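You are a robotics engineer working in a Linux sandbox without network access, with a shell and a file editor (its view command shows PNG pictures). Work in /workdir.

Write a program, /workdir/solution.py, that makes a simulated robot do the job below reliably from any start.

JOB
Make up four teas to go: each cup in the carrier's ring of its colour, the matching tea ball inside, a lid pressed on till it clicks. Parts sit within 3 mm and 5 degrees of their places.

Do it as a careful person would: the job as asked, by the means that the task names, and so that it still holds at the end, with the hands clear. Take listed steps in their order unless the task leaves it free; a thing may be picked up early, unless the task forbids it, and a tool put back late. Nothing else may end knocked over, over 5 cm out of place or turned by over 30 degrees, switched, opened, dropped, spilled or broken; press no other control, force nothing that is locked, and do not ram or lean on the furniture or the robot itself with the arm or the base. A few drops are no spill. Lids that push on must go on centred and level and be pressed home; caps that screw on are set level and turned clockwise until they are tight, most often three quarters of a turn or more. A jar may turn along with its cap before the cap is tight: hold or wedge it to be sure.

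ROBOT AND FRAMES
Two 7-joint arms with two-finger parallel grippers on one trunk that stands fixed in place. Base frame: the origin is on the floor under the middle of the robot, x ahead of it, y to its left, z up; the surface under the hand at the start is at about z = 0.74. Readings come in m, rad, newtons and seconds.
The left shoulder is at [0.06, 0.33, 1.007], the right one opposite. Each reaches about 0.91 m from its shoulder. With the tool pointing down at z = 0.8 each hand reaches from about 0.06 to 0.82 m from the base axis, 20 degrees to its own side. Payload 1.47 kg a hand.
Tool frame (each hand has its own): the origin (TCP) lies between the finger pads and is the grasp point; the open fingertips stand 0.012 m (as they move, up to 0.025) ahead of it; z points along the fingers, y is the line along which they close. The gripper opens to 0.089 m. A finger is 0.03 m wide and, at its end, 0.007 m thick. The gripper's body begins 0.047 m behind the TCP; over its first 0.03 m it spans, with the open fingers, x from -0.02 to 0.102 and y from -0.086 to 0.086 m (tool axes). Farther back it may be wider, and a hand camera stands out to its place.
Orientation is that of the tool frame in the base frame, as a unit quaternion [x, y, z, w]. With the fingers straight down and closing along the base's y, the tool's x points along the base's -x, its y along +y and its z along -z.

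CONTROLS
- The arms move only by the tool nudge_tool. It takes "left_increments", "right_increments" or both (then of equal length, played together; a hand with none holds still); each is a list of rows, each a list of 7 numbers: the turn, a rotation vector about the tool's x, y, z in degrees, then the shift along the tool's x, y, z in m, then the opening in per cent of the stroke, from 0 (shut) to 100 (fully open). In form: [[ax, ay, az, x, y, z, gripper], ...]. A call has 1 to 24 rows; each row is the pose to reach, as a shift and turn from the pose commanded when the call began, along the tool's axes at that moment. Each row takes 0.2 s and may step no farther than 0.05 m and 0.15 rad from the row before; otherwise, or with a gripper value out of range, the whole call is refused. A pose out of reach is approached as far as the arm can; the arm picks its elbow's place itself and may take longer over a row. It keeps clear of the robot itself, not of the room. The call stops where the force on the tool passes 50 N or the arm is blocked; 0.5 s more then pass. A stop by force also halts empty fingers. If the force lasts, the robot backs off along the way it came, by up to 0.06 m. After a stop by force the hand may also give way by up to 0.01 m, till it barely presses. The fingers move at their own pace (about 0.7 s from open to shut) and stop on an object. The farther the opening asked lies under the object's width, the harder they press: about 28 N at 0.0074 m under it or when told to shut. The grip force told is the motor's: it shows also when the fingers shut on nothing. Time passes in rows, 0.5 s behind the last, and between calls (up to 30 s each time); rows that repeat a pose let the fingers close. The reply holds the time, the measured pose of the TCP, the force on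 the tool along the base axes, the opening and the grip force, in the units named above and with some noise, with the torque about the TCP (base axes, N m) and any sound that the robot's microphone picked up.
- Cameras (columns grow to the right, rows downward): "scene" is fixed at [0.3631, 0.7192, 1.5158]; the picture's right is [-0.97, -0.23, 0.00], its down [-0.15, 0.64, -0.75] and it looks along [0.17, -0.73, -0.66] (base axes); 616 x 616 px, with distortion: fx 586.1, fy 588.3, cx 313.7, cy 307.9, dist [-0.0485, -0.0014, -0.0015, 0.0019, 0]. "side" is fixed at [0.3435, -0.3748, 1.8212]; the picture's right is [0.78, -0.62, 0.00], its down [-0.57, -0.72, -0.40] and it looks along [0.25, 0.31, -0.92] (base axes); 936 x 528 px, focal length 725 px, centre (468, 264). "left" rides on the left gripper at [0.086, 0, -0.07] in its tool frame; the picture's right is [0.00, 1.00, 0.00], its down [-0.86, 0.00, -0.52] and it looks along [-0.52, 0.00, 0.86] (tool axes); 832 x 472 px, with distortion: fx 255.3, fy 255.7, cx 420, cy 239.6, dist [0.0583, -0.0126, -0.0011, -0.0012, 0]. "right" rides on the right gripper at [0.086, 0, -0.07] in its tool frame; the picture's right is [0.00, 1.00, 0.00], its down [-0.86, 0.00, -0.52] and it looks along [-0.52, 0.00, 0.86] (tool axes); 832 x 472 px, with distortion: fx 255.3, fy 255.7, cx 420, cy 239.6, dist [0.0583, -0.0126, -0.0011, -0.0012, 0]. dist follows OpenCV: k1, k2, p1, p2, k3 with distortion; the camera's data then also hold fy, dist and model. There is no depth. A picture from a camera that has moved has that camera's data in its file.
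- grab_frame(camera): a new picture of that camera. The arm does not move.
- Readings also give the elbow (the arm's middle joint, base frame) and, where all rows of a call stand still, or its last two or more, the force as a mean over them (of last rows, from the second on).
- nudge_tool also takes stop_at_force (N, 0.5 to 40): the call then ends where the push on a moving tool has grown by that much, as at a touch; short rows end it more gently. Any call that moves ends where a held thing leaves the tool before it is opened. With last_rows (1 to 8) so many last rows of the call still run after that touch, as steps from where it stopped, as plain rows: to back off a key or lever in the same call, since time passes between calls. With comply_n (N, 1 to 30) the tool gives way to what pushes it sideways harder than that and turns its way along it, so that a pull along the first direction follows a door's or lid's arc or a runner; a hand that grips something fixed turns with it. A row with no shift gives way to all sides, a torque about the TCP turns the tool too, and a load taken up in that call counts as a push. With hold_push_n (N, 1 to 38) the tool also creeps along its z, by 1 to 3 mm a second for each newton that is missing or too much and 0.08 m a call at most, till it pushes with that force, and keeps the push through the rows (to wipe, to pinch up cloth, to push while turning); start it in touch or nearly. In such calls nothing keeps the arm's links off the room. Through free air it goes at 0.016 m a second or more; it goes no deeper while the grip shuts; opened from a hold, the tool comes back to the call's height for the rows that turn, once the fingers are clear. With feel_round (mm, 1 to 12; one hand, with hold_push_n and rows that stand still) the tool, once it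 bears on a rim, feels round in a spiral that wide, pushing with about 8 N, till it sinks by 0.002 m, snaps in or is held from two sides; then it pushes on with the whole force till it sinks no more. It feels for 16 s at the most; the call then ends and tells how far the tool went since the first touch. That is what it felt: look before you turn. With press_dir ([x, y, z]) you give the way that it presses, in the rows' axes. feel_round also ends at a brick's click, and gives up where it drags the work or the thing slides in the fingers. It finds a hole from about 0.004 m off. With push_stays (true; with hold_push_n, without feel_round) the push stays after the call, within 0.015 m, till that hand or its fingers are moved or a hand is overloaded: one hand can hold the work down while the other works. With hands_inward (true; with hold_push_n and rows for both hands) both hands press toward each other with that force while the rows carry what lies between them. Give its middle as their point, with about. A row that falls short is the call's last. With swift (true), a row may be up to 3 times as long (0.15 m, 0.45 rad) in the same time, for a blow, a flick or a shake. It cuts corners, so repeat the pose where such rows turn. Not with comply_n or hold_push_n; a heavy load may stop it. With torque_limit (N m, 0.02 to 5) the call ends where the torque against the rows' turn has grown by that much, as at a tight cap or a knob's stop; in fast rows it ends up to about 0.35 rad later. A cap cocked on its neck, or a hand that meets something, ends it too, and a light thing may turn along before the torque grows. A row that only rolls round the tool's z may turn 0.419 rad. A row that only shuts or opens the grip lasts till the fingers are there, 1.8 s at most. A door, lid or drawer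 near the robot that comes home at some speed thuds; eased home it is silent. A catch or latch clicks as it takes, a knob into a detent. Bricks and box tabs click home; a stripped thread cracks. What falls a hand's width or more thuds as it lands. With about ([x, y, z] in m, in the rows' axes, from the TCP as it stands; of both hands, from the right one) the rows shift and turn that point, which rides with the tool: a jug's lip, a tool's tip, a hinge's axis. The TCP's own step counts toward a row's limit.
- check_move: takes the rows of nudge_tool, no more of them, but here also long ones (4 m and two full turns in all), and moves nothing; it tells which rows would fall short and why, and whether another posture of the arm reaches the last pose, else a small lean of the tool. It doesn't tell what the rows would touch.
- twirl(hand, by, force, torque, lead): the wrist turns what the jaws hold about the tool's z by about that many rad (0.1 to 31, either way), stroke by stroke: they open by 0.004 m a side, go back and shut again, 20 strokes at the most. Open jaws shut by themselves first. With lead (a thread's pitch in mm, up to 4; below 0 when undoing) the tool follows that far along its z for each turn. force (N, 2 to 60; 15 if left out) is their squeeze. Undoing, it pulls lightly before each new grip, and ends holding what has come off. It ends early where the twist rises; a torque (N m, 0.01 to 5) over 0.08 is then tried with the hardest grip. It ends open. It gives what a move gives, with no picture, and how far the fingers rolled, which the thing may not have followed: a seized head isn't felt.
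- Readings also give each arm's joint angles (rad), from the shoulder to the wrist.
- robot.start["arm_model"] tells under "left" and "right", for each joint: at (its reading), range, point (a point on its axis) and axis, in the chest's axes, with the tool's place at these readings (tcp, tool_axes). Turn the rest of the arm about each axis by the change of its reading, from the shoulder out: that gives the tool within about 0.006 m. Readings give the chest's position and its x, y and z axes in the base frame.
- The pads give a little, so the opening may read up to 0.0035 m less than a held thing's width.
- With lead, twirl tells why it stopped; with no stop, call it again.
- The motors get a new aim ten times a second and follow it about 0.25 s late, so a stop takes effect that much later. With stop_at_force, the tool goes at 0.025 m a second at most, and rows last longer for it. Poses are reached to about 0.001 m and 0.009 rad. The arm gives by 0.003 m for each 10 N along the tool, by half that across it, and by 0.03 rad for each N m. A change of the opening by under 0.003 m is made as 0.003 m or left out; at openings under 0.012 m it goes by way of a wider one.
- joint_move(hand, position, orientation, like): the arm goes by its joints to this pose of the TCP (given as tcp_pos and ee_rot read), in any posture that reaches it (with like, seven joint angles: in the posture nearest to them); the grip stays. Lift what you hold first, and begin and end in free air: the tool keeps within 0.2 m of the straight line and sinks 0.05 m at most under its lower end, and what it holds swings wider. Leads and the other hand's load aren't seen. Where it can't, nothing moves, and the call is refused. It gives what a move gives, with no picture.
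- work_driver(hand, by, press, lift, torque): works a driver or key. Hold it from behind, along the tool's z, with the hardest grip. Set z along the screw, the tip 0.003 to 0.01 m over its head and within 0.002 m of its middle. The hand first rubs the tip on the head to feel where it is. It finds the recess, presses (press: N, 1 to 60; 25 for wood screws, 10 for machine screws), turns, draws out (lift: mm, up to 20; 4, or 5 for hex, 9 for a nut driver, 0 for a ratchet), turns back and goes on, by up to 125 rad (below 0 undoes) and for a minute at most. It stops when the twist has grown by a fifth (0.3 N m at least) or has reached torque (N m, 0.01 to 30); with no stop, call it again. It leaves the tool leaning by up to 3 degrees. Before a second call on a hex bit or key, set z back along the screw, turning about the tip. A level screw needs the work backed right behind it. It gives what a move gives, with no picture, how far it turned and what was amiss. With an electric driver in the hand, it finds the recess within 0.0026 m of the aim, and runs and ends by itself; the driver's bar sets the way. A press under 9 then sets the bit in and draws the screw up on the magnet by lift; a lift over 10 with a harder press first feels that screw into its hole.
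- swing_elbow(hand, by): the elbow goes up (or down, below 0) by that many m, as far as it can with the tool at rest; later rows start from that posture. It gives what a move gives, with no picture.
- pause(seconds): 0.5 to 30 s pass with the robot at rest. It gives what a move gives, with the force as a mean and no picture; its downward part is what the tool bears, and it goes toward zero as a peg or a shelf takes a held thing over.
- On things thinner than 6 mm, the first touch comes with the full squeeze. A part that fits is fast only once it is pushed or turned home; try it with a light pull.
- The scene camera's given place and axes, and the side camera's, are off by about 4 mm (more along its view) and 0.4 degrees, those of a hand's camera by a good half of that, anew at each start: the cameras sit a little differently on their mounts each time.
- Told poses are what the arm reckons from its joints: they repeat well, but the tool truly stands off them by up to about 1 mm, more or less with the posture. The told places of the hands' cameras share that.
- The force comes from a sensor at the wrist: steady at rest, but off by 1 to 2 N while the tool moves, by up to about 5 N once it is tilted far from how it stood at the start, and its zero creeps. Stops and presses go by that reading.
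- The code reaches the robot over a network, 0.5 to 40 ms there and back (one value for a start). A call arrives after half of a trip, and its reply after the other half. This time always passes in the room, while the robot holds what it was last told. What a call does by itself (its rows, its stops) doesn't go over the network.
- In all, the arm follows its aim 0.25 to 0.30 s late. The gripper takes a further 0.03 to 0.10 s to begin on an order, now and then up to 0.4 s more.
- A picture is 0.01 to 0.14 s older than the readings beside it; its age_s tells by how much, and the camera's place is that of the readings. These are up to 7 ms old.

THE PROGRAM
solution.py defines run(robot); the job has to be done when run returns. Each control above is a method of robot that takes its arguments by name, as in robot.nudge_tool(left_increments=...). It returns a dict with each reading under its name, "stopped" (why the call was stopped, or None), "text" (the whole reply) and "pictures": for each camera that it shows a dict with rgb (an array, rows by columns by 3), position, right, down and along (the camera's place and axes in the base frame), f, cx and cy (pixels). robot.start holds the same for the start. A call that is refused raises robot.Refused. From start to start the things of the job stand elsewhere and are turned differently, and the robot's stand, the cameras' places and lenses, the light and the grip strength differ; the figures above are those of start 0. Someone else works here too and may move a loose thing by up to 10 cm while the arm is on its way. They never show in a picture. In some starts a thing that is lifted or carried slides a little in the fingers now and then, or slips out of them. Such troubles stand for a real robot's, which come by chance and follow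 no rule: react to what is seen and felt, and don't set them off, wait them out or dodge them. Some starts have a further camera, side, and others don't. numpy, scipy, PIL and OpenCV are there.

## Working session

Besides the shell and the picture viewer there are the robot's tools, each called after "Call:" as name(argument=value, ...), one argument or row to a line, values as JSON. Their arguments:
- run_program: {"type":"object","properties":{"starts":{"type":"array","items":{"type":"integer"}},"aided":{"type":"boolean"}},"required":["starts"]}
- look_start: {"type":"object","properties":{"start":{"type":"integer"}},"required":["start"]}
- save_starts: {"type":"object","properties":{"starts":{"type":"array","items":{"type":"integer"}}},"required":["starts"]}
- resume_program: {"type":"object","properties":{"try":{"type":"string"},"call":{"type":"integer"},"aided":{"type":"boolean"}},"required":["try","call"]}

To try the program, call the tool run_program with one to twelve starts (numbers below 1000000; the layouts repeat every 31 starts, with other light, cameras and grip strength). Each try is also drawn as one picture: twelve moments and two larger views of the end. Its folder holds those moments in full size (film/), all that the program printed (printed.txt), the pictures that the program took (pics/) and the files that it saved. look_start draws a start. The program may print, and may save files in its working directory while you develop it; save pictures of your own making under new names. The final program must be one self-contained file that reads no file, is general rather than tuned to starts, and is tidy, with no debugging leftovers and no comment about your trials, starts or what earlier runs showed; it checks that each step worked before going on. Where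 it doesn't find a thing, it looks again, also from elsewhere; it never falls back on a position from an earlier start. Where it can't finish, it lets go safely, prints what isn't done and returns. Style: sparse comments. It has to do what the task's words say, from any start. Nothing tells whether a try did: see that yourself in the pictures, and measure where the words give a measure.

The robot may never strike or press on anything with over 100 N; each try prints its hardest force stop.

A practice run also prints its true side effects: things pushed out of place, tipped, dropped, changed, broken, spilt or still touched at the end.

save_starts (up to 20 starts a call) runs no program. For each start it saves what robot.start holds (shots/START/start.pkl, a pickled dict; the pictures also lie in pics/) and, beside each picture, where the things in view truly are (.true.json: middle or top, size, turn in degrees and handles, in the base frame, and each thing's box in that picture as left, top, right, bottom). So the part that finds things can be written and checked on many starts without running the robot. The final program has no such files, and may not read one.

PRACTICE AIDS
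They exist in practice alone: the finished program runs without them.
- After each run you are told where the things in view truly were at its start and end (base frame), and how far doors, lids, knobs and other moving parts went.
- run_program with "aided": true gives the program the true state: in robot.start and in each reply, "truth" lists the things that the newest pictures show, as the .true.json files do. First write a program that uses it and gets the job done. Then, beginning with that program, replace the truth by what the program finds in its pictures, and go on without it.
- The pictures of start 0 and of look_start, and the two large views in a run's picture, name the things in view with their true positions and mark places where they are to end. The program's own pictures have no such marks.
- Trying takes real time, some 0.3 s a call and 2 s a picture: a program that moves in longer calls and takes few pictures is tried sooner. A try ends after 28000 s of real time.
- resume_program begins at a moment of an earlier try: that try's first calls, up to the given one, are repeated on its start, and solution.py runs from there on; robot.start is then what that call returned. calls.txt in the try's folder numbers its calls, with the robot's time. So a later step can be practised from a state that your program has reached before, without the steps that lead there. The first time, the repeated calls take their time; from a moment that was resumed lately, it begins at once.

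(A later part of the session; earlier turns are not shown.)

Call:
run_program(
  starts=[5003,5004,5005,5006,5007,5008,5009,5010,5011,5012,5013,5014],
)

```text
start 5003: the program ran to its end; ended at 401 s after 274 calls; force stops 0; side effects: none; picture: runs/039_start5003/film.png
truly, at the start (base frame, m): red cup middle [0.509, -0.167, 0.776], turned -162.0 degrees; red tea ball middle [0.431, 0.282, 0.754], turned 97.0 degrees; yellow cup middle [0.699, 0.202, 0.776], turned 46.0 degrees; yellow tea ball middle [0.474, -0.427, 0.754], turned -9.0 degrees; green cup middle [0.412, -0.323, 0.776], turned -65.0 degrees; green tea ball middle [0.65, 0.367, 0.754], turned 91.0 degrees; blue cup middle [0.343, 0.131, 0.776], turned -6.0 degrees; blue tea ball middle [0.567, -0.332, 0.754], turned -85.0 degrees; cup lid middle [0.419, 0.011, 0.751], turned -146.0 degrees; cup lid middle [0.665, -0.217, 0.751], turned 154.0 degrees; cup lid middle [0.576, 0.222, 0.751], turned 18.0 degrees; cup lid middle [0.814, -0.238, 0.751], turned -104.0 degrees; cup carrier middle [0.605, 0.0, 0.758], turned -90.0 degrees
truly, at the end (base frame, m): red cup middle [0.653, 0.048, 0.78], turned -154.0 degrees; red tea ball middle [0.653, 0.047, 0.763], turned 97.0 degrees; yellow cup middle [0.654, -0.047, 0.78], turned 25.0 degrees; green cup middle [0.559, 0.047, 0.78], turned -60.0 degrees; green tea ball middle [0.559, 0.048, 0.763], turned 87.0 degrees; blue cup middle [0.558, -0.047, 0.78], turned -9.0 degrees; blue tea ball middle [0.557, -0.047, 0.763], turned -86.0 degrees; cup lid middle [0.559, 0.047, 0.821], turned -149.0 degrees; cup lid middle [0.654, -0.047, 0.821], turned 154.0 degrees; cup lid middle [0.653, 0.048, 0.821], turned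 19.0 degrees; cup lid middle [0.558, -0.047, 0.821], turned -101.0 degrees

start 5004: the program ran to its end; ended at 429 s after 295 calls; force stops 0; side effects: none; picture: runs/039_start5004/film.png
truly, at the start (base frame, m): red cup middle [0.469, -0.208, 0.776], turned 45.0 degrees; red tea ball middle [0.621, 0.309, 0.754], turned -102.0 degrees; yellow cup middle [0.477, 0.283, 0.776], turned -26.0 degrees; yellow tea ball middle [0.569, -0.073, 0.754], turned 151.0 degrees; green cup middle [0.666, -0.236, 0.776], turned -59.0 degrees; green tea ball middle [0.457, 0.479, 0.754], turned 14.0 degrees; blue cup middle [0.612, 0.431, 0.776], turned 89.0 degrees; blue tea ball middle [0.581, -0.209, 0.754], turned 132.0 degrees; cup lid middle [0.332, 0.26, 0.751], turned 87.0 degrees; cup lid middle [0.427, 0.095, 0.751], turned 86.0 degrees; cup lid middle [0.858, 0.368, 0.751], turned 148.0 degrees; cup lid middle [0.714, -0.059, 0.751], turned 169.0 degrees; cup carrier middle [0.605, 0.1, 0.758], turned -90.0 degrees
truly, at the end (base frame, m): red cup middle [0.654, 0.148, 0.78], turned 49.0 degrees; red tea ball middle [0.654, 0.149, 0.763], turned -104.0 degrees; yellow cup middle [0.654, 0.052, 0.78], turned -61.0 degrees; yellow tea ball middle [0.654, 0.052, 0.763], turned 149.0 degrees; green cup middle [0.557, 0.148, 0.78], turned -39.0 degrees; green tea ball middle [0.558, 0.149, 0.763], turned 4.0 degrees; blue cup middle [0.558, 0.052, 0.78], turned 80.0 degrees; blue tea ball middle [0.558, 0.053, 0.763], turned 140.0 degrees; cup lid middle [0.557, 0.148, 0.821], turned 82.0 degrees; cup lid middle [0.654, 0.052, 0.821], turned 93.0 degrees; cup lid middle [0.558, 0.052, 0.821], turned 142.0 degrees; cup lid middle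 [0.654, 0.148, 0.821], turned 172.0 degrees

start 5005: the program ran to its end; ended at 437 s after 305 calls; force stops 0; side effects: none; picture: runs/039_start5005/film.png
truly, at the start (base frame, m): red cup middle [0.453, -0.043, 0.776], turned 174.0 degrees; red tea ball middle [0.523, 0.255, 0.754], turned -76.0 degrees; yellow cup middle [0.683, 0.273, 0.776], turned 114.0 degrees; yellow tea ball middle [0.605, -0.216, 0.754], turned 173.0 degrees; green cup middle [0.57, -0.417, 0.776], turned -76.0 degrees; green tea ball middle [0.593, 0.254, 0.754], turned -1.0 degrees; blue cup middle [0.383, 0.075, 0.776], turned 27.0 degrees; blue tea ball middle [0.601, -0.309, 0.754], turned 157.0 degrees; cup lid middle [0.699, 0.385, 0.751], turned 79.0 degrees; cup lid middle [0.581, -0.13, 0.751], turned 81.0 degrees; cup lid middle [0.615, 0.505, 0.751], turned 86.0 degrees; cup lid middle [0.752, -0.316, 0.751], turned 179.0 degrees; cup carrier middle [0.605, 0.05, 0.758], turned -90.0 degrees
truly, at the end (base frame, m): red cup middle [0.654, 0.099, 0.78], turned -180.0 degrees; red tea ball middle [0.655, 0.099, 0.763], turned -73.0 degrees; yellow cup middle [0.654, 0.002, 0.78], turned 119.0 degrees; yellow tea ball middle [0.653, 0.002, 0.763], turned 175.0 degrees; green cup middle [0.557, 0.098, 0.78], turned -53.0 degrees; green tea ball middle [0.557, 0.098, 0.763], turned -1.0 degrees; blue cup middle [0.558, 0.003, 0.78], turned 32.0 degrees; blue tea ball middle [0.558, 0.003, 0.763], turned 159.0 degrees; cup lid middle [0.654, 0.002, 0.821], turned 69.0 degrees; cup lid middle [0.654, 0.099, 0.821], turned 85.0 degrees; cup lid middle [0.557, 0.098, 0.821], turned 74.0 degrees; cup lid middle [0.558, 0.003, 0.821], turned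 179.0 degrees
yellow lid: the lid slipped out

start 5006: the program ran to its end; ended at 440 s after 314 calls; force stops 0; side effects: none; picture: runs/039_start5006/film.png
truly, at the start (base frame, m): red cup middle [0.547, -0.209, 0.776], turned 31.0 degrees; red tea ball middle [0.367, 0.144, 0.754], turned 18.0 degrees; yellow cup middle [0.376, 0.064, 0.776], turned -112.0 degrees; yellow tea ball middle [0.554, -0.288, 0.754], turned 99.0 degrees; green cup middle [0.401, -0.037, 0.776], turned 118.0 degrees; green tea ball middle [0.47, 0.241, 0.754], turned -156.0 degrees; blue cup middle [0.76, 0.042, 0.776], turned -16.0 degrees; blue tea ball middle [0.423, -0.454, 0.754], turned -168.0 degrees; cup lid middle [0.467, 0.125, 0.751], turned 179.0 degrees; cup lid middle [0.59, -0.443, 0.751], turned -85.0 degrees; cup lid middle [0.684, 0.253, 0.751], turned 9.0 degrees; cup lid middle [0.743, -0.239, 0.751], turned -76.0 degrees; cup carrier middle [0.605, -0.05, 0.758], turned -90.0 degrees
truly, at the end (base frame, m): red cup middle [0.653, -0.001, 0.78], turned 31.0 degrees; red tea ball middle [0.653, -0.002, 0.763], turned 20.0 degrees; yellow cup middle [0.653, -0.097, 0.78], turned -112.0 degrees; yellow tea ball middle [0.653, -0.097, 0.763], turned 100.0 degrees; green cup middle [0.556, -0.002, 0.78], turned 111.0 degrees; green tea ball middle [0.558, -0.002, 0.763], turned -162.0 degrees; blue cup middle [0.558, -0.097, 0.78], turned -30.0 degrees; blue tea ball middle [0.557, -0.097, 0.763], turned -158.0 degrees; cup lid middle [0.653, -0.001, 0.821], turned 177.0 degrees; cup lid middle [0.558, -0.097, 0.821], turned -78.0 degrees; cup lid middle [0.556, -0.002, 0.821], turned -3.0 degrees; cup lid middle [0.653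, -0.097, 0.821], turned -76.0 degrees

start 5007: the program ran to its end; ended at 463 s after 312 calls; force stops 0; side effects: none; picture: runs/039_start5007/film.png
truly, at the start (base frame, m): red cup middle [0.683, -0.238, 0.776], turned 76.0 degrees; red tea ball middle [0.728, 0.235, 0.754], turned -122.0 degrees; yellow cup middle [0.932, 0.261, 0.776], turned 121.0 degrees; yellow tea ball middle [0.764, -0.156, 0.754], turned -91.0 degrees; green cup middle [0.804, -0.024, 0.776], turned -86.0 degrees; green tea ball middle [0.709, 0.172, 0.754], turned -58.0 degrees; blue cup middle [0.383, 0.065, 0.776], turned -2.0 degrees; blue tea ball middle [0.482, -0.177, 0.754], turned 4.0 degrees; cup lid middle [0.609, 0.268, 0.751], turned -84.0 degrees; cup lid middle [0.382, -0.166, 0.751], turned -43.0 degrees; cup lid middle [0.551, 0.41, 0.751], turned 36.0 degrees; cup lid middle [0.726, -0.375, 0.751], turned 151.0 degrees; cup carrier middle [0.655, 0.0, 0.758], turned -90.0 degrees
truly, at the end (base frame, m): red cup middle [0.703, 0.05, 0.78], turned 80.0 degrees; red tea ball middle [0.703, 0.049, 0.763], turned -122.0 degrees; yellow cup middle [0.703, -0.047, 0.78], turned 81.0 degrees; yellow tea ball middle [0.704, -0.046, 0.763], turned -86.0 degrees; green cup middle [0.606, 0.049, 0.78], turned -86.0 degrees; green tea ball middle [0.607, 0.049, 0.763], turned -57.0 degrees; blue cup middle [0.607, -0.047, 0.78], turned -13.0 degrees; blue tea ball middle [0.607, -0.046, 0.763], turned 9.0 degrees; cup lid middle [0.703, 0.05, 0.821], turned -87.0 degrees; cup lid middle [0.606, 0.049, 0.821], turned -36.0 degrees; cup lid middle [0.607, -0.047, 0.821], turned 22.0 degrees; cup lid middle [0.703, -0.047, 0.821], turned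 163.0 degrees

start 5008: the program ran to its end; ended at 409 s after 285 calls; force stops 0; side effects: none; picture: runs/039_start5008/film.png
truly, at the start (base frame, m): red cup middle [0.794, -0.358, 0.776], turned 102.0 degrees; red tea ball middle [0.554, 0.082, 0.754], turned 130.0 degrees; yellow cup middle [0.578, 0.25, 0.776], turned -156.0 degrees; yellow tea ball middle [0.44, -0.159, 0.754], turned 29.0 degrees; green cup middle [0.607, -0.275, 0.776], turned -143.0 degrees; green tea ball middle [0.417, 0.02, 0.754], turned -22.0 degrees; blue cup middle [0.726, 0.139, 0.776], turned 68.0 degrees; blue tea ball middle [0.743, -0.165, 0.754], turned -46.0 degrees; cup lid middle [0.384, 0.161, 0.751], turned -179.0 degrees; cup lid middle [0.56, -0.389, 0.751], turned 40.0 degrees; cup lid middle [0.859, 0.269, 0.751], turned 118.0 degrees; cup lid middle [0.452, -0.302, 0.751], turned 179.0 degrees; cup carrier middle [0.605, -0.05, 0.758], turned -90.0 degrees
truly, at the end (base frame, m): red cup middle [0.654, -0.002, 0.78], turned 102.0 degrees; red tea ball middle [0.654, -0.003, 0.763], turned 104.0 degrees; yellow cup middle [0.653, -0.097, 0.78], turned 178.0 degrees; yellow tea ball middle [0.653, -0.097, 0.763], turned 26.0 degrees; green cup middle [0.558, -0.001, 0.78], turned -131.0 degrees; green tea ball middle [0.558, -0.002, 0.763], turned -15.0 degrees; blue cup middle [0.557, -0.098, 0.78], turned 43.0 degrees; blue tea ball middle [0.558, -0.098, 0.763], turned -53.0 degrees; cup lid middle [0.654, -0.002, 0.821], turned 179.0 degrees; cup lid middle [0.558, -0.001, 0.821], turned 50.0 degrees; cup lid middle [0.557, -0.098, 0.821], turned 104.0 degrees; cup lid middle [0.653, -0.097, 0.821], turned -179.0 degrees

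start 5009: the program ran to its end; ended at 419 s after 296 calls; force stops 0; side effects: none; picture: runs/039_start5009/film.png
truly, at the start (base frame, m): red cup middle [0.598, -0.125, 0.776], turned 65.0 degrees; red tea ball middle [0.627, 0.243, 0.754], turned 54.0 degrees; yellow cup middle [0.408, 0.34, 0.776], turned 22.0 degrees; yellow tea ball middle [0.705, -0.135, 0.754], turned 175.0 degrees; green cup middle [0.728, -0.316, 0.776], turned 42.0 degrees; green tea ball middle [0.555, 0.187, 0.754], turned -69.0 degrees; blue cup middle [0.409, 0.183, 0.776], turned 127.0 degrees; blue tea ball middle [0.443, -0.065, 0.754], turned -149.0 degrees; cup lid middle [0.556, 0.387, 0.751], turned -16.0 degrees; cup lid middle [0.549, -0.231, 0.751], turned -88.0 degrees; cup lid middle [0.729, 0.369, 0.751], turned 57.0 degrees; cup lid middle [0.617, -0.361, 0.751], turned -168.0 degrees; cup carrier middle [0.605, 0.05, 0.758], turned -90.0 degrees
truly, at the end (base frame, m): red cup middle [0.653, 0.098, 0.78], turned 70.0 degrees; red tea ball middle [0.654, 0.098, 0.763], turned 59.0 degrees; yellow cup middle [0.652, 0.002, 0.78], turned -22.0 degrees; yellow tea ball middle [0.654, 0.002, 0.763], turned 173.0 degrees; green cup middle [0.556, 0.098, 0.78], turned 51.0 degrees; green tea ball middle [0.557, 0.099, 0.763], turned -64.0 degrees; blue cup middle [0.557, 0.002, 0.78], turned 117.0 degrees; blue tea ball middle [0.557, 0.002, 0.763], turned -150.0 degrees; cup lid middle [0.556, 0.098, 0.821], turned -18.0 degrees; cup lid middle [0.652, 0.002, 0.821], turned -85.0 degrees; cup lid middle [0.653, 0.098, 0.821], turned 47.0 degrees; cup lid middle [0.557, 0.002, 0.821], turned -161.0 degrees

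start 5010: the program ran to its end; ended at 457 s after 319 calls; force stops 0; side effects: none; picture: runs/039_start5010/film.png
truly, at the start (base frame, m): red cup middle [0.405, 0.063, 0.776], turned -46.0 degrees; red tea ball middle [0.511, 0.148, 0.754], turned 18.0 degrees; yellow cup middle [0.7, 0.225, 0.776], turned 18.0 degrees; yellow tea ball middle [0.758, -0.111, 0.754], turned -139.0 degrees; green cup middle [0.643, -0.249, 0.776], turned 83.0 degrees; green tea ball middle [0.679, 0.318, 0.754], turned -119.0 degrees; blue cup middle [0.53, 0.248, 0.776], turned 19.0 degrees; blue tea ball middle [0.563, -0.341, 0.754], turned 71.0 degrees; cup lid middle [0.346, 0.284, 0.751], turned 131.0 degrees; cup lid middle [0.357, -0.103, 0.751], turned -73.0 degrees; cup lid middle [0.681, 0.427, 0.751], turned 22.0 degrees; cup lid middle [0.37, -0.285, 0.751], turned 140.0 degrees; cup carrier middle [0.605, 0.0, 0.758], turned -90.0 degrees
truly, at the end (base frame, m): red cup middle [0.652, 0.049, 0.78], turned -49.0 degrees; red tea ball middle [0.653, 0.048, 0.763], turned 15.0 degrees; yellow cup middle [0.653, -0.048, 0.78], turned -18.0 degrees; yellow tea ball middle [0.653, -0.048, 0.763], turned -143.0 degrees; green cup middle [0.557, 0.049, 0.78], turned 84.0 degrees; green tea ball middle [0.558, 0.049, 0.763], turned -131.0 degrees; blue cup middle [0.557, -0.046, 0.78], turned -8.0 degrees; blue tea ball middle [0.557, -0.046, 0.763], turned 71.0 degrees; cup lid middle [0.557, 0.049, 0.821], turned 125.0 degrees; cup lid middle [0.652, 0.049, 0.821], turned -73.0 degrees; cup lid middle [0.557, -0.046, 0.821], turned 5.0 degrees; cup lid middle [0.653, -0.048, 0.821], turned 143.0 degrees

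start 5011: the program ran to its end; ended at 435 s after 304 calls; force stops 0; side effects: none; picture: runs/039_start5011/film.png
truly, at the start (base frame, m): red cup middle [0.451, -0.15, 0.776], turned 25.0 degrees; red tea ball middle [0.642, 0.273, 0.754], turned 26.0 degrees; yellow cup middle [0.456, -0.004, 0.776], turned -143.0 degrees; yellow tea ball middle [0.762, -0.1, 0.754], turned -80.0 degrees; green cup middle [0.604, -0.389, 0.776], turned 171.0 degrees; green tea ball middle [0.618, 0.516, 0.754], turned -46.0 degrees; blue cup middle [0.405, 0.308, 0.776], turned -158.0 degrees; blue tea ball middle [0.773, -0.162, 0.754], turned 174.0 degrees; cup lid middle [0.459, 0.104, 0.751], turned 3.0 degrees; cup lid middle [0.508, -0.276, 0.751], turned -65.0 degrees; cup lid middle [0.738, 0.356, 0.751], turned -41.0 degrees; cup lid middle [0.761, -0.248, 0.751], turned 40.0 degrees; cup carrier middle [0.655, 0.05, 0.758], turned -90.0 degrees
truly, at the end (base frame, m): red cup middle [0.703, 0.097, 0.78], turned 26.0 degrees; red tea ball middle [0.704, 0.097, 0.763], turned 26.0 degrees; yellow cup middle [0.704, 0.002, 0.78], turned -145.0 degrees; yellow tea ball middle [0.703, 0.002, 0.763], turned -71.0 degrees; green cup middle [0.607, 0.099, 0.78], turned -175.0 degrees; green tea ball middle [0.607, 0.099, 0.763], turned -58.0 degrees; blue cup middle [0.607, 0.002, 0.78], turned -155.0 degrees; blue tea ball middle [0.607, 0.002, 0.763], turned 176.0 degrees; cup lid middle [0.703, 0.097, 0.821], turned 12.0 degrees; cup lid middle [0.607, 0.002, 0.821], turned -55.0 degrees; cup lid middle [0.607, 0.099, 0.821], turned -51.0 degrees; cup lid middle [0.704, 0.002, 0.821], turned 45.0 degrees

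start 5012: the program ran to its end; ended at 420 s after 298 calls; force stops 0; side effects: none; picture: runs/039_start5012/film.png
truly, at the start (base frame, m): red cup middle [0.399, -0.501, 0.776], turned 12.0 degrees; red tea ball middle [0.519, 0.264, 0.754], turned 140.0 degrees; yellow cup middle [0.463, 0.344, 0.776], turned -85.0 degrees; yellow tea ball middle [0.462, -0.208, 0.754], turned 12.0 degrees; green cup middle [0.574, -0.289, 0.776], turned 159.0 degrees; green tea ball middle [0.567, 0.15, 0.754], turned -136.0 degrees; blue cup middle [0.417, 0.108, 0.776], turned -107.0 degrees; blue tea ball middle [0.793, -0.189, 0.754], turned -159.0 degrees; cup lid middle [0.602, 0.343, 0.751], turned 157.0 degrees; cup lid middle [0.456, -0.291, 0.751], turned 140.0 degrees; cup lid middle [0.717, 0.098, 0.751], turned 175.0 degrees; cup lid middle [0.76, -0.301, 0.751], turned 9.0 degrees; cup carrier middle [0.605, -0.05, 0.758], turned -90.0 degrees
truly, at the end (base frame, m): red cup middle [0.652, -0.001, 0.78], turned 36.0 degrees; red tea ball middle [0.652, -0.001, 0.763], turned 135.0 degrees; yellow cup middle [0.653, -0.098, 0.78], turned -123.0 degrees; yellow tea ball middle [0.653, -0.098, 0.763], turned 17.0 degrees; green cup middle [0.556, -0.001, 0.78], turned 173.0 degrees; green tea ball middle [0.557, -0.002, 0.763], turned -135.0 degrees; blue cup middle [0.555, -0.098, 0.78], turned -119.0 degrees; blue tea ball middle [0.556, -0.098, 0.763], turned -165.0 degrees; cup lid middle [0.555, -0.098, 0.821], turned 143.0 degrees; cup lid middle [0.556, -0.001, 0.821], turned 152.0 degrees; cup lid middle [0.652, -0.001, 0.821], turned -180.0 degrees; cup lid middle [0.653, -0.098, 0.821], turned 14.0 degrees

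start 5013: the program ran to its end; ended at 419 s after 285 calls; force stops 0; side effects: none; picture: runs/039_start5013/film.png
truly, at the start (base frame, m): red cup middle [0.495, -0.453, 0.776], turned 138.0 degrees; red tea ball middle [0.604, 0.275, 0.754], turned 35.0 degrees; yellow cup middle [0.688, 0.203, 0.776], turned -141.0 degrees; yellow tea ball middle [0.5, -0.114, 0.754], turned -175.0 degrees; green cup middle [0.4, -0.246, 0.776], turned 111.0 degrees; green tea ball middle [0.53, 0.257, 0.754], turned -63.0 degrees; blue cup middle [0.478, -0.03, 0.776], turned 3.0 degrees; blue tea ball middle [0.501, -0.251, 0.754], turned -141.0 degrees; cup lid middle [0.468, 0.104, 0.751], turned 61.0 degrees; cup lid middle [0.645, -0.404, 0.751], turned 37.0 degrees; cup lid middle [0.618, 0.375, 0.751], turned 85.0 degrees; cup lid middle [0.628, -0.213, 0.751], turned -122.0 degrees; cup carrier middle [0.655, 0.0, 0.758], turned -90.0 degrees
truly, at the end (base frame, m): red cup middle [0.703, 0.048, 0.78], turned 161.0 degrees; red tea ball middle [0.703, 0.049, 0.763], turned 32.0 degrees; yellow cup middle [0.703, -0.048, 0.78], turned -166.0 degrees; yellow tea ball middle [0.704, -0.048, 0.763], turned -178.0 degrees; green cup middle [0.608, 0.047, 0.78], turned 118.0 degrees; green tea ball middle [0.608, 0.047, 0.763], turned -87.0 degrees; blue cup middle [0.607, -0.047, 0.78], turned 12.0 degrees; blue tea ball middle [0.607, -0.048, 0.763], turned -141.0 degrees; cup lid middle [0.703, 0.048, 0.821], turned 66.0 degrees; cup lid middle [0.607, -0.047, 0.821], turned 42.0 degrees; cup lid middle [0.608, 0.047, 0.821], turned 83.0 degrees; cup lid middle [0.703, -0.048, 0.821], turned -125.0 degrees

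start 5014: the program ran to its end; ended at 464 s after 318 calls; force stops 0; side effects: none; picture: runs/039_start5014/film.png
truly, at the start (base frame, m): red cup middle [0.712, -0.159, 0.776], turned -66.0 degrees; red tea ball middle [0.546, 0.209, 0.754], turned 6.0 degrees; yellow cup middle [0.637, 0.232, 0.776], turned -171.0 degrees; yellow tea ball middle [0.608, -0.132, 0.754], turned -49.0 degrees; green cup middle [0.856, -0.104, 0.776], turned 129.0 degrees; green tea ball middle [0.73, 0.282, 0.754], turned -56.0 degrees; blue cup middle [0.5, 0.071, 0.776], turned -163.0 degrees; blue tea ball middle [0.687, -0.255, 0.754], turned 101.0 degrees; cup lid middle [0.592, 0.457, 0.751], turned -73.0 degrees; cup lid middle [0.502, -0.129, 0.751], turned 150.0 degrees; cup lid middle [0.82, 0.209, 0.751], turned 179.0 degrees; cup lid middle [0.895, -0.297, 0.751], turned 27.0 degrees; cup carrier middle [0.705, 0.05, 0.758], turned -90.0 degrees
truly, at the end (base frame, m): red cup middle [0.753, 0.099, 0.78], turned -53.0 degrees; yellow cup middle [0.753, 0.001, 0.78], turned 156.0 degrees; yellow tea ball middle [0.753, 0.001, 0.763], turned -48.0 degrees; green cup middle [0.656, 0.098, 0.78], turned 131.0 degrees; green tea ball middle [0.656, 0.098, 0.763], turned -71.0 degrees; blue cup middle [0.658, 0.001, 0.78], turned -161.0 degrees; blue tea ball middle [0.658, 0.001, 0.763], turned 109.0 degrees; cup lid middle [0.656, 0.098, 0.821], turned -76.0 degrees; cup lid middle [0.753, 0.001, 0.821], turned 152.0 degrees; cup lid middle [0.753, 0.099, 0.821], turned 175.0 degrees; cup lid middle [0.658, 0.001, 0.821], turned 38.0 degrees
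```

```bash
cd /workdir; for p in 038_start1026:blue 038_start1033:green 039_start5003:yellow 039_start5014:red 036_start21:green 036_start26:red 036_start28:blue; do echo ${p%:*} $(python dev/measure.py runs/${p%:*} 2>&1 | grep "^  ${p#*:}\|Error"); done
```

```text
038_start1026 blue 121_left:{'cup': [0.3, 0.2]} 233_right:{'cup': [0.3, -0.1], 'ball': [0.3, -0.0]} 346_right:{'lid': [0.2, -0.2]} 359_right:{'lid': [0.2, -0.3]}
038_start1033 green 145_right:{'cup': [0.4, 0.4]} 224_left:{'cup': [0.6, 0.4], 'ball': [0.3, -0.2]} 372_left:{'lid': [0.6, 0.3]} 400_left:{'lid': [0.5, 0.3]}
039_start5003 yellow 075_left:{'cup': [0.3, 0.2]} 159_right:{'cup': [0.3, 0.3], 'ball': [0.1, 0.8]} 249_right:{'lid': [0.6, 0.9]} 305_right:{'lid': [0.4, 0.9]}
039_start5014 red 052_right:{'cup': [0.5, -0.4]} 138_left:{'cup': [-0.3, -0.7], 'ball': [-0.6, -1.3]} 236_left:{'lid': [-0.4, -1.3]} 238_left:{'lid': [-0.3, -1.4]} 249_left:{'lid': [0.4, 1.2]} 350_left:{'lid': [0.5, 1.2]}
036_start21 green 100_right:{'cup': [-1.3, -1.1]} 183_left:{'cup': [-0.9, -1.4], 'ball': [-0.8, -1.3]} 294_right:{'lid': [-1.2, -1.5]} 327_right:{'lid': [-1.1, -1.6]}
036_start26 red 055_left:{'cup': [0.5, -0.4]} 137_left:{'cup': [0.6, -0.3], 'ball': [1.0, -0.1]} 252_left:{'lid': [1.4, -1.0]} 328_left:{'lid': [1.3, -1.0]}
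036_start28 blue 118_left:{'cup': [1.1, -0.9]} 212_right:{'cup': [1.1, -0.8], 'ball': [0.9, -0.3]} 319_right:{'lid': [1.9, 0.1]} 322_left:{'lid': [1.9, -0.1]} 331_left:{'lid': [-0.1, -0.5]} 339_left:{'lid': [-0.2, -0.5]}
```

Call:
run_program(
  starts=[70022,70023,70024,70025,70026,70027,70028,70029,70030,70031,70032,70033],
)

```text
start 70022: the program ran to its end; ended at 408 s after 279 calls; force stops 0; side effects: none; picture: runs/040_start70022/film.png
truly, at the start (base frame, m): red cup middle [0.477, -0.174, 0.776], turned 86.0 degrees; red tea ball middle [0.454, 0.397, 0.754], turned -157.0 degrees; yellow cup middle [0.477, -0.015, 0.776], turned 146.0 degrees; yellow tea ball middle [0.677, -0.275, 0.754], turned -45.0 degrees; green cup middle [0.649, -0.113, 0.776], turned -130.0 degrees; green tea ball middle [0.675, 0.344, 0.754], turned -83.0 degrees; blue cup middle [0.622, 0.225, 0.776], turned 117.0 degrees; blue tea ball middle [0.585, -0.19, 0.754], turned -152.0 degrees; cup lid middle [0.416, 0.178, 0.751], turned 24.0 degrees; cup lid middle [0.59, -0.271, 0.751], turned -33.0 degrees; cup lid middle [0.767, 0.234, 0.751], turned -78.0 degrees; cup lid middle [0.793, -0.259, 0.751], turned -11.0 degrees; cup carrier middle [0.655, 0.05, 0.758], turned -90.0 degrees
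truly, at the end (base frame, m): red cup middle [0.703, 0.097, 0.78], turned 87.0 degrees; red tea ball middle [0.704, 0.097, 0.763], turned -155.0 degrees; yellow cup middle [0.703, 0.002, 0.78], turned 146.0 degrees; yellow tea ball middle [0.702, 0.002, 0.763], turned -36.0 degrees; green cup middle [0.608, 0.098, 0.78], turned -127.0 degrees; green tea ball middle [0.608, 0.099, 0.763], turned -91.0 degrees; blue cup middle [0.607, 0.003, 0.78], turned 96.0 degrees; blue tea ball middle [0.607, 0.002, 0.763], turned -148.0 degrees; cup lid middle [0.608, 0.098, 0.821], turned 23.0 degrees; cup lid middle [0.607, 0.003, 0.821], turned -24.0 degrees; cup lid middle [0.703, 0.097, 0.821], turned -76.0 degrees; cup lid middle [0.703, 0.002, 0.821], turned -3.0 degrees

start 70023: the program ran to its end; ended at 427 s after 291 calls; force stops 0; side effects: none; picture: runs/040_start70023/film.png
truly, at the start (base frame, m): red cup middle [0.428, -0.077, 0.776], turned 12.0 degrees; red tea ball middle [0.681, 0.296, 0.754], turned 178.0 degrees; yellow cup middle [0.695, 0.207, 0.776], turned -101.0 degrees; yellow tea ball middle [0.758, -0.074, 0.754], turned 81.0 degrees; green cup middle [0.522, -0.405, 0.776], turned 149.0 degrees; green tea ball middle [0.753, 0.33, 0.754], turned -137.0 degrees; blue cup middle [0.597, 0.183, 0.776], turned -107.0 degrees; blue tea ball middle [0.522, -0.227, 0.754], turned -76.0 degrees; cup lid middle [0.451, 0.176, 0.751], turned 146.0 degrees; cup lid middle [0.765, -0.307, 0.751], turned 164.0 degrees; cup lid middle [0.413, 0.043, 0.751], turned -94.0 degrees; cup lid middle [0.659, -0.247, 0.751], turned -2.0 degrees; cup carrier middle [0.605, 0.0, 0.758], turned -90.0 degrees
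truly, at the end (base frame, m): red cup middle [0.653, 0.049, 0.78], turned 21.0 degrees; red tea ball middle [0.654, 0.049, 0.763], turned 171.0 degrees; yellow cup middle [0.652, -0.048, 0.78], turned -139.0 degrees; yellow tea ball middle [0.652, -0.049, 0.763], turned 87.0 degrees; green cup middle [0.556, 0.049, 0.78], turned 166.0 degrees; green tea ball middle [0.557, 0.049, 0.763], turned -153.0 degrees; blue cup middle [0.557, -0.048, 0.78], turned -128.0 degrees; blue tea ball middle [0.557, -0.047, 0.763], turned -52.0 degrees; cup lid middle [0.653, 0.049, 0.821], turned 146.0 degrees; cup lid middle [0.557, -0.048, 0.821], turned -178.0 degrees; cup lid middle [0.556, 0.049, 0.821], turned -85.0 degrees; cup lid middle [0.652, -0.048, 0.821], turned 0.0 degrees

start 70024: the program ran to its end; ended at 463 s after 321 calls; force stops 0; side effects: none; picture: runs/040_start70024/film.png
truly, at the start (base frame, m): red cup middle [0.583, -0.082, 0.776], turned -172.0 degrees; red tea ball middle [0.528, 0.4, 0.754], turned -161.0 degrees; yellow cup middle [0.712, 0.389, 0.776], turned 28.0 degrees; yellow tea ball middle [0.66, -0.182, 0.754], turned 139.0 degrees; green cup middle [0.504, 0.332, 0.776], turned 84.0 degrees; green tea ball middle [0.439, 0.395, 0.754], turned 3.0 degrees; blue cup middle [0.492, 0.192, 0.776], turned 36.0 degrees; blue tea ball middle [0.66, -0.294, 0.754], turned -162.0 degrees; cup lid middle [0.753, 0.55, 0.751], turned -70.0 degrees; cup lid middle [0.423, 0.012, 0.751], turned -151.0 degrees; cup lid middle [0.887, 0.447, 0.751], turned 13.0 degrees; cup lid middle [0.733, -0.212, 0.751], turned 5.0 degrees; cup carrier middle [0.655, 0.15, 0.758], turned -90.0 degrees
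truly, at the end (base frame, m): red cup middle [0.704, 0.198, 0.78], turned -161.0 degrees; red tea ball middle [0.704, 0.197, 0.763], turned -166.0 degrees; yellow cup middle [0.703, 0.101, 0.78], turned 19.0 degrees; yellow tea ball middle [0.703, 0.1, 0.763], turned 151.0 degrees; green cup middle [0.606, 0.199, 0.78], turned 85.0 degrees; green tea ball middle [0.606, 0.199, 0.763], turned -6.0 degrees; blue cup middle [0.608, 0.101, 0.78], turned 16.0 degrees; blue tea ball middle [0.607, 0.102, 0.763], turned -153.0 degrees; cup lid middle [0.608, 0.101, 0.821], turned -71.0 degrees; cup lid middle [0.703, 0.101, 0.821], turned -145.0 degrees; cup lid middle [0.704, 0.198, 0.821], turned 3.0 degrees; cup lid middle [0.606, 0.199, 0.821], turned 26.0 degrees; cup carrier middle [0.655, 0.15, 0.758], turned -90.0 degrees
green lid: the lid slipped out

start 70025: the program ran to its end; ended at 480 s after 334 calls; force stops 0; side effects: none; picture: runs/040_start70025/film.png
truly, at the start (base frame, m): red cup middle [0.631, -0.264, 0.776], turned -36.0 degrees; red tea ball middle [0.586, 0.268, 0.754], turned 98.0 degrees; yellow cup middle [0.881, 0.284, 0.776], turned -25.0 degrees; yellow tea ball middle [0.714, -0.26, 0.754], turned 131.0 degrees; green cup middle [0.514, 0.083, 0.776], turned -169.0 degrees; green tea ball middle [0.637, 0.255, 0.754], turned -52.0 degrees; blue cup middle [0.748, 0.232, 0.776], turned 154.0 degrees; blue tea ball middle [0.516, -0.273, 0.754], turned 102.0 degrees; cup lid middle [0.724, 0.373, 0.751], turned 93.0 degrees; cup lid middle [0.651, -0.138, 0.751], turned -121.0 degrees; cup lid middle [0.9, 0.416, 0.751], turned 171.0 degrees; cup lid middle [0.765, -0.152, 0.751], turned -89.0 degrees
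truly, at the end (base frame, m): red cup middle [0.754, 0.097, 0.78], turned -5.0 degrees; red tea ball middle [0.753, 0.097, 0.763], turned 105.0 degrees; yellow cup middle [0.753, 0.001, 0.78], turned -23.0 degrees; yellow tea ball middle [0.753, 0.003, 0.763], turned 138.0 degrees; green cup middle [0.657, 0.097, 0.78], turned -163.0 degrees; green tea ball middle [0.658, 0.097, 0.763], turned -51.0 degrees; blue cup middle [0.658, 0.002, 0.78], turned 132.0 degrees; blue tea ball middle [0.658, 0.002, 0.763], turned 109.0 degrees; cup lid middle [0.657, 0.097, 0.821], turned 84.0 degrees; cup lid middle [0.753, 0.001, 0.821], turned -112.0 degrees; cup lid middle [0.658, 0.002, 0.821], turned 158.0 degrees; cup lid middle [0.754, 0.097, 0.821], turned -77.0 degrees

start 70026: the program ran to its end; ended at 456 s after 316 calls; force stops 0; side effects: none; picture: runs/040_start70026/film.png
truly, at the start (base frame, m): red cup middle [0.595, 0.274, 0.776], turned -158.0 degrees; red tea ball middle [0.708, 0.369, 0.754], turned -67.0 degrees; yellow cup middle [0.353, 0.306, 0.776], turned 157.0 degrees; yellow tea ball middle [0.62, -0.143, 0.754], turned -145.0 degrees; green cup middle [0.545, -0.098, 0.776], turned -97.0 degrees; green tea ball middle [0.765, 0.247, 0.754], turned 34.0 degrees; blue cup middle [0.703, 0.48, 0.776], turned -14.0 degrees; blue tea ball middle [0.492, -0.188, 0.754], turned -163.0 degrees; cup lid middle [0.391, 0.404, 0.751], turned 8.0 degrees; cup lid middle [0.424, 0.024, 0.751], turned -174.0 degrees; cup lid middle [0.693, 0.274, 0.751], turned 95.0 degrees; cup lid middle [0.837, -0.193, 0.751], turned 47.0 degrees; cup carrier middle [0.605, 0.1, 0.758], turned -90.0 degrees
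truly, at the end (base frame, m): red cup middle [0.653, 0.147, 0.78], turned -154.0 degrees; red tea ball middle [0.654, 0.147, 0.763], turned -72.0 degrees; yellow cup middle [0.652, 0.052, 0.78], turned 123.0 degrees; yellow tea ball middle [0.653, 0.051, 0.763], turned -144.0 degrees; green cup middle [0.556, 0.148, 0.78], turned -94.0 degrees; green tea ball middle [0.557, 0.147, 0.763], turned 35.0 degrees; blue cup middle [0.557, 0.051, 0.78], turned -75.0 degrees; blue tea ball middle [0.557, 0.052, 0.763], turned -161.0 degrees; cup lid middle [0.556, 0.148, 0.821], turned 4.0 degrees; cup lid middle [0.652, 0.052, 0.821], turned -175.0 degrees; cup lid middle [0.653, 0.147, 0.821], turned 98.0 degrees; cup lid middle [0.557, 0.051, 0.821], turned 50.0 degrees

start 70027: the program ran to its end; ended at 489 s after 327 calls; force stops 0; side effects: none; picture: runs/040_start70027/film.png
truly, at the start (base frame, m): red cup middle [0.376, -0.087, 0.776], turned -129.0 degrees; red tea ball middle [0.567, 0.175, 0.754], turned 59.0 degrees; yellow cup middle [0.425, 0.21, 0.776], turned -171.0 degrees; yellow tea ball middle [0.55, -0.298, 0.754], turned 86.0 degrees; green cup middle [0.588, -0.226, 0.776], turned 13.0 degrees; green tea ball middle [0.388, 0.093, 0.754], turned -44.0 degrees; blue cup middle [0.578, 0.439, 0.776], turned -29.0 degrees; blue tea ball middle [0.493, -0.134, 0.754], turned 168.0 degrees; cup lid middle [0.756, 0.361, 0.751], turned 104.0 degrees; cup lid middle [0.703, -0.385, 0.751], turned 54.0 degrees; cup lid middle [0.715, 0.198, 0.751], turned 19.0 degrees; cup lid middle [0.57, -0.417, 0.751], turned 95.0 degrees; cup carrier middle [0.605, 0.0, 0.758], turned -90.0 degrees
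truly, at the end (base frame, m): red cup middle [0.654, 0.048, 0.78], turned -116.0 degrees; yellow cup middle [0.653, -0.048, 0.78], turned -173.0 degrees; yellow tea ball middle [0.653, -0.048, 0.763], turned 92.0 degrees; green cup middle [0.558, 0.048, 0.78], turned 24.0 degrees; blue cup middle [0.558, -0.048, 0.78], turned 89.0 degrees; blue tea ball middle [0.558, -0.048, 0.763], turned 174.0 degrees; cup lid middle [0.558, 0.048, 0.821], turned 100.0 degrees; cup lid middle [0.653, -0.048, 0.821], turned 56.0 degrees; cup lid middle [0.654, 0.048, 0.821], turned 19.0 degrees; cup lid middle [0.558, -0.048, 0.821], turned 104.0 degrees
blue cup: the blue cup slipped out

start 70028: the program ran to its end; ended at 446 s after 295 calls; force stops 0; side effects: none; picture: runs/040_start70028/film.png
truly, at the start (base frame, m): red cup middle [0.325, -0.285, 0.776], turned 133.0 degrees; red tea ball middle [0.482, 0.442, 0.754], turned -86.0 degrees; yellow cup middle [0.377, 0.045, 0.776], turned 177.0 degrees; yellow tea ball middle [0.556, -0.35, 0.754], turned -168.0 degrees; green cup middle [0.677, -0.218, 0.776], turned 33.0 degrees; green tea ball middle [0.695, 0.204, 0.754], turned -150.0 degrees; blue cup middle [0.448, 0.167, 0.776], turned 75.0 degrees; blue tea ball middle [0.559, -0.235, 0.754], turned 70.0 degrees; cup lid middle [0.544, 0.363, 0.751], turned -80.0 degrees; cup lid middle [0.456, -0.18, 0.751], turned -64.0 degrees; cup lid middle [0.674, 0.391, 0.751], turned -83.0 degrees; cup lid middle [0.822, -0.287, 0.751], turned 52.0 degrees; cup carrier middle [0.605, 0.0, 0.758], turned -90.0 degrees; leaflet middle [0.887, 0.083, 0.873], turned -97.0 degrees
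truly, at the end (base frame, m): red cup middle [0.653, 0.047, 0.78], turned 140.0 degrees; red tea ball middle [0.654, 0.047, 0.763], turned -98.0 degrees; yellow cup middle [0.654, -0.049, 0.78], turned 166.0 degrees; yellow tea ball middle [0.654, -0.047, 0.763], turned -155.0 degrees; green cup middle [0.558, 0.049, 0.78], turned 45.0 degrees; green tea ball middle [0.558, 0.049, 0.763], turned -153.0 degrees; blue cup middle [0.557, -0.049, 0.78], turned 61.0 degrees; blue tea ball middle [0.558, -0.049, 0.763], turned 76.0 degrees; cup lid middle [0.558, 0.049, 0.821], turned -83.0 degrees; cup lid middle [0.653, 0.047, 0.821], turned -51.0 degrees; cup lid middle [0.557, -0.049, 0.821], turned -96.0 degrees; cup lid middle [0.654, -0.049, 0.821], turned 55.0 degrees

start 70029: the program ran to its end; ended at 474 s after 312 calls; force stops 0; side effects: none; picture: runs/040_start70029/film.png
truly, at the start (base frame, m): red cup middle [0.669, -0.268, 0.776], turned -21.0 degrees; red tea ball middle [0.44, 0.237, 0.754], turned -98.0 degrees; yellow cup middle [0.478, -0.023, 0.776], turned -119.0 degrees; yellow tea ball middle [0.81, -0.438, 0.754], turned 157.0 degrees; green cup middle [0.833, -0.097, 0.776], turned -167.0 degrees; green tea ball middle [0.355, 0.208, 0.754], turned 143.0 degrees; blue cup middle [0.449, 0.141, 0.776], turned -112.0 degrees; blue tea ball middle [0.415, -0.172, 0.754], turned -81.0 degrees; cup lid middle [0.754, 0.339, 0.751], turned 12.0 degrees; cup lid middle [0.54, -0.338, 0.751], turned -71.0 degrees; cup lid middle [0.562, 0.111, 0.751], turned -91.0 degrees; cup lid middle [0.663, -0.392, 0.751], turned -99.0 degrees; cup carrier middle [0.655, -0.05, 0.758], turned -90.0 degrees
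truly, at the end (base frame, m): red cup middle [0.703, -0.001, 0.78], turned -16.0 degrees; red tea ball middle [0.703, -0.002, 0.763], turned -96.0 degrees; yellow cup middle [0.703, -0.098, 0.78], turned -125.0 degrees; yellow tea ball middle [0.702, -0.097, 0.763], turned 165.0 degrees; green cup middle [0.607, -0.003, 0.78], turned -165.0 degrees; green tea ball middle [0.607, -0.002, 0.763], turned 133.0 degrees; blue cup middle [0.608, -0.098, 0.78], turned -124.0 degrees; blue tea ball middle [0.608, -0.098, 0.763], turned -85.0 degrees; cup lid middle [0.607, -0.003, 0.821], turned 9.0 degrees; cup lid middle [0.703, -0.098, 0.821], turned -65.0 degrees; cup lid middle [0.703, -0.001, 0.821], turned -94.0 degrees; cup lid middle [0.608, -0.098, 0.821], turned -85.0 degrees

start 70030: the program ran to its end; ended at 442 s after 301 calls; force stops 0; side effects: none; picture: runs/040_start70030/film.png
truly, at the start (base frame, m): red cup middle [0.406, -0.098, 0.776], turned 79.0 degrees; red tea ball middle [0.644, 0.164, 0.754], turned -23.0 degrees; yellow cup middle [0.741, 0.271, 0.776], turned 56.0 degrees; yellow tea ball middle [0.772, -0.244, 0.754], turned 59.0 degrees; green cup middle [0.512, -0.282, 0.776], turned -4.0 degrees; green tea ball middle [0.802, 0.045, 0.754], turned -40.0 degrees; blue cup middle [0.446, 0.023, 0.776], turned 164.0 degrees; blue tea ball middle [0.7, -0.341, 0.754], turned 75.0 degrees; cup lid middle [0.757, 0.172, 0.751], turned -96.0 degrees; cup lid middle [0.623, -0.431, 0.751], turned -119.0 degrees; cup lid middle [0.485, 0.198, 0.751], turned 56.0 degrees; cup lid middle [0.822, -0.092, 0.751], turned -76.0 degrees; cup carrier middle [0.655, 0.0, 0.758], turned -90.0 degrees
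truly, at the end (base frame, m): red cup middle [0.703, 0.049, 0.78], turned 90.0 degrees; red tea ball middle [0.702, 0.049, 0.763], turned -31.0 degrees; yellow cup middle [0.703, -0.047, 0.78], turned 61.0 degrees; yellow tea ball middle [0.704, -0.047, 0.763], turned 62.0 degrees; green cup middle [0.607, 0.048, 0.78], turned 10.0 degrees; green tea ball middle [0.608, 0.047, 0.763], turned -32.0 degrees; blue cup middle [0.607, -0.047, 0.78], turned 152.0 degrees; blue tea ball middle [0.607, -0.048, 0.763], turned 86.0 degrees; cup lid middle [0.703, 0.049, 0.821], turned -91.0 degrees; cup lid middle [0.607, -0.047, 0.821], turned -112.0 degrees; cup lid middle [0.607, 0.048, 0.821], turned 61.0 degrees; cup lid middle [0.703, -0.047, 0.821], turned -76.0 degrees

start 70031: the program ran to its end; ended at 430 s after 306 calls; force stops 0; side effects: none; picture: runs/040_start70031/film.png
truly, at the start (base frame, m): red cup middle [0.448, -0.05, 0.776], turned -131.0 degrees; red tea ball middle [0.386, 0.212, 0.754], turned -83.0 degrees; yellow cup middle [0.613, 0.5, 0.776], turned -170.0 degrees; yellow tea ball middle [0.58, -0.116, 0.754], turned 143.0 degrees; green cup middle [0.68, -0.282, 0.776], turned 82.0 degrees; green tea ball middle [0.414, 0.423, 0.754], turned -96.0 degrees; blue cup middle [0.665, 0.304, 0.776], turned -77.0 degrees; blue tea ball middle [0.562, -0.178, 0.754], turned -6.0 degrees; cup lid middle [0.529, 0.603, 0.751], turned 61.0 degrees; cup lid middle [0.441, 0.091, 0.751], turned -157.0 degrees; cup lid middle [0.872, 0.465, 0.751], turned -147.0 degrees; cup lid middle [0.748, -0.056, 0.751], turned 114.0 degrees; cup carrier middle [0.655, 0.15, 0.758], turned -90.0 degrees
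truly, at the end (base frame, m): red cup middle [0.704, 0.198, 0.78], turned -127.0 degrees; red tea ball middle [0.703, 0.198, 0.763], turned -74.0 degrees; yellow cup middle [0.704, 0.102, 0.78], turned 168.0 degrees; yellow tea ball middle [0.703, 0.103, 0.763], turned 149.0 degrees; green cup middle [0.607, 0.198, 0.78], turned 115.0 degrees; green tea ball middle [0.607, 0.198, 0.763], turned -111.0 degrees; blue cup middle [0.608, 0.101, 0.78], turned -112.0 degrees; blue tea ball middle [0.608, 0.102, 0.763], turned 1.0 degrees; cup lid middle [0.608, 0.101, 0.821], turned 38.0 degrees; cup lid middle [0.704, 0.102, 0.821], turned -160.0 degrees; cup lid middle [0.607, 0.198, 0.821], turned -154.0 degrees; cup lid middle [0.704, 0.198, 0.821], turned 114.0 degrees; cup carrier middle [0.655, 0.15, 0.758], turned -90.0 degrees

start 70032: the program ran to its end; ended at 483 s after 329 calls; force stops 0; side effects: none; picture: runs/040_start70032/film.png
truly, at the start (base frame, m): red cup middle [0.408, -0.272, 0.776], turned 82.0 degrees; red tea ball middle [0.569, 0.375, 0.754], turned 90.0 degrees; yellow cup middle [0.359, 0.027, 0.776], turned 131.0 degrees; yellow tea ball middle [0.903, -0.182, 0.754], turned 47.0 degrees; green cup middle [0.556, -0.235, 0.776], turned -102.0 degrees; green tea ball middle [0.631, 0.383, 0.754], turned 118.0 degrees; blue cup middle [0.45, 0.393, 0.776], turned 22.0 degrees; blue tea ball middle [0.551, -0.39, 0.754], turned 38.0 degrees; cup lid middle [0.444, 0.129, 0.751], turned 106.0 degrees; cup lid middle [0.777, -0.386, 0.751], turned -11.0 degrees; cup lid middle [0.593, 0.244, 0.751], turned 97.0 degrees; cup lid middle [0.677, -0.244, 0.751], turned 130.0 degrees; cup carrier middle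 [0.605, 0.0, 0.758], turned -90.0 degrees
truly, at the end (base frame, m): red cup middle [0.654, 0.048, 0.78], turned 90.0 degrees; red tea ball middle [0.654, 0.048, 0.763], turned 89.0 degrees; yellow cup middle [0.653, -0.048, 0.78], turned 120.0 degrees; yellow tea ball middle [0.653, -0.048, 0.763], turned 17.0 degrees; green cup middle [0.557, 0.05, 0.78], turned -91.0 degrees; green tea ball middle [0.557, 0.049, 0.763], turned 112.0 degrees; blue cup middle [0.557, -0.048, 0.78], turned -26.0 degrees; blue tea ball middle [0.558, -0.048, 0.763], turned 44.0 degrees; cup lid middle [0.557, 0.05, 0.821], turned 104.0 degrees; cup lid middle [0.557, -0.048, 0.821], turned -8.0 degrees; cup lid middle [0.654, 0.048, 0.821], turned 95.0 degrees; cup lid middle [0.653, -0.048, 0.821], turned 131.0 degrees

start 70033: the program ran to its end; ended at 501 s after 353 calls; force stops 0; side effects: none; picture: runs/040_start70033/film.png
truly, at the start (base frame, m): red cup middle [0.341, 0.078, 0.776], turned 154.0 degrees; red tea ball middle [0.761, 0.307, 0.754], turned 143.0 degrees; yellow cup middle [0.441, 0.333, 0.776], turned 91.0 degrees; yellow tea ball middle [0.586, 0.0, 0.754], turned -179.0 degrees; green cup middle [0.295, -0.074, 0.776], turned -72.0 degrees; green tea ball middle [0.581, 0.286, 0.754], turned -168.0 degrees; blue cup middle [0.656, 0.562, 0.776], turned -11.0 degrees; blue tea ball middle [0.764, 0.005, 0.754], turned 93.0 degrees; cup lid middle [0.538, 0.446, 0.751], turned 73.0 degrees; cup lid middle [0.617, -0.103, 0.751], turned -94.0 degrees; cup lid middle [0.688, 0.43, 0.751], turned 14.0 degrees; cup lid middle [0.75, -0.147, 0.751], turned -98.0 degrees; cup carrier middle [0.605, 0.15, 0.758], turned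 -90.0 degrees
truly, at the end (base frame, m): red cup middle [0.654, 0.198, 0.78], turned 115.0 degrees; red tea ball middle [0.654, 0.198, 0.763], turned 148.0 degrees; yellow cup middle [0.653, 0.102, 0.78], turned 56.0 degrees; yellow tea ball middle [0.653, 0.101, 0.763], turned 178.0 degrees; green cup middle [0.557, 0.198, 0.78], turned -54.0 degrees; green tea ball middle [0.557, 0.198, 0.763], turned -148.0 degrees; blue cup middle [0.557, 0.102, 0.78], turned -28.0 degrees; blue tea ball middle [0.558, 0.102, 0.763], turned 86.0 degrees; cup lid middle [0.557, 0.198, 0.821], turned 64.0 degrees; cup lid middle [0.653, 0.102, 0.821], turned -92.0 degrees; cup lid middle [0.654, 0.198, 0.821], turned 8.0 degrees; cup lid middle [0.557, 0.102, 0.821], turned -103.0 degrees; cup carrier middle [0.605, 0.15, 0.758], turned -90.0 degrees
red cup: no way to set the red cup down
green cup: the green cup slipped out
```

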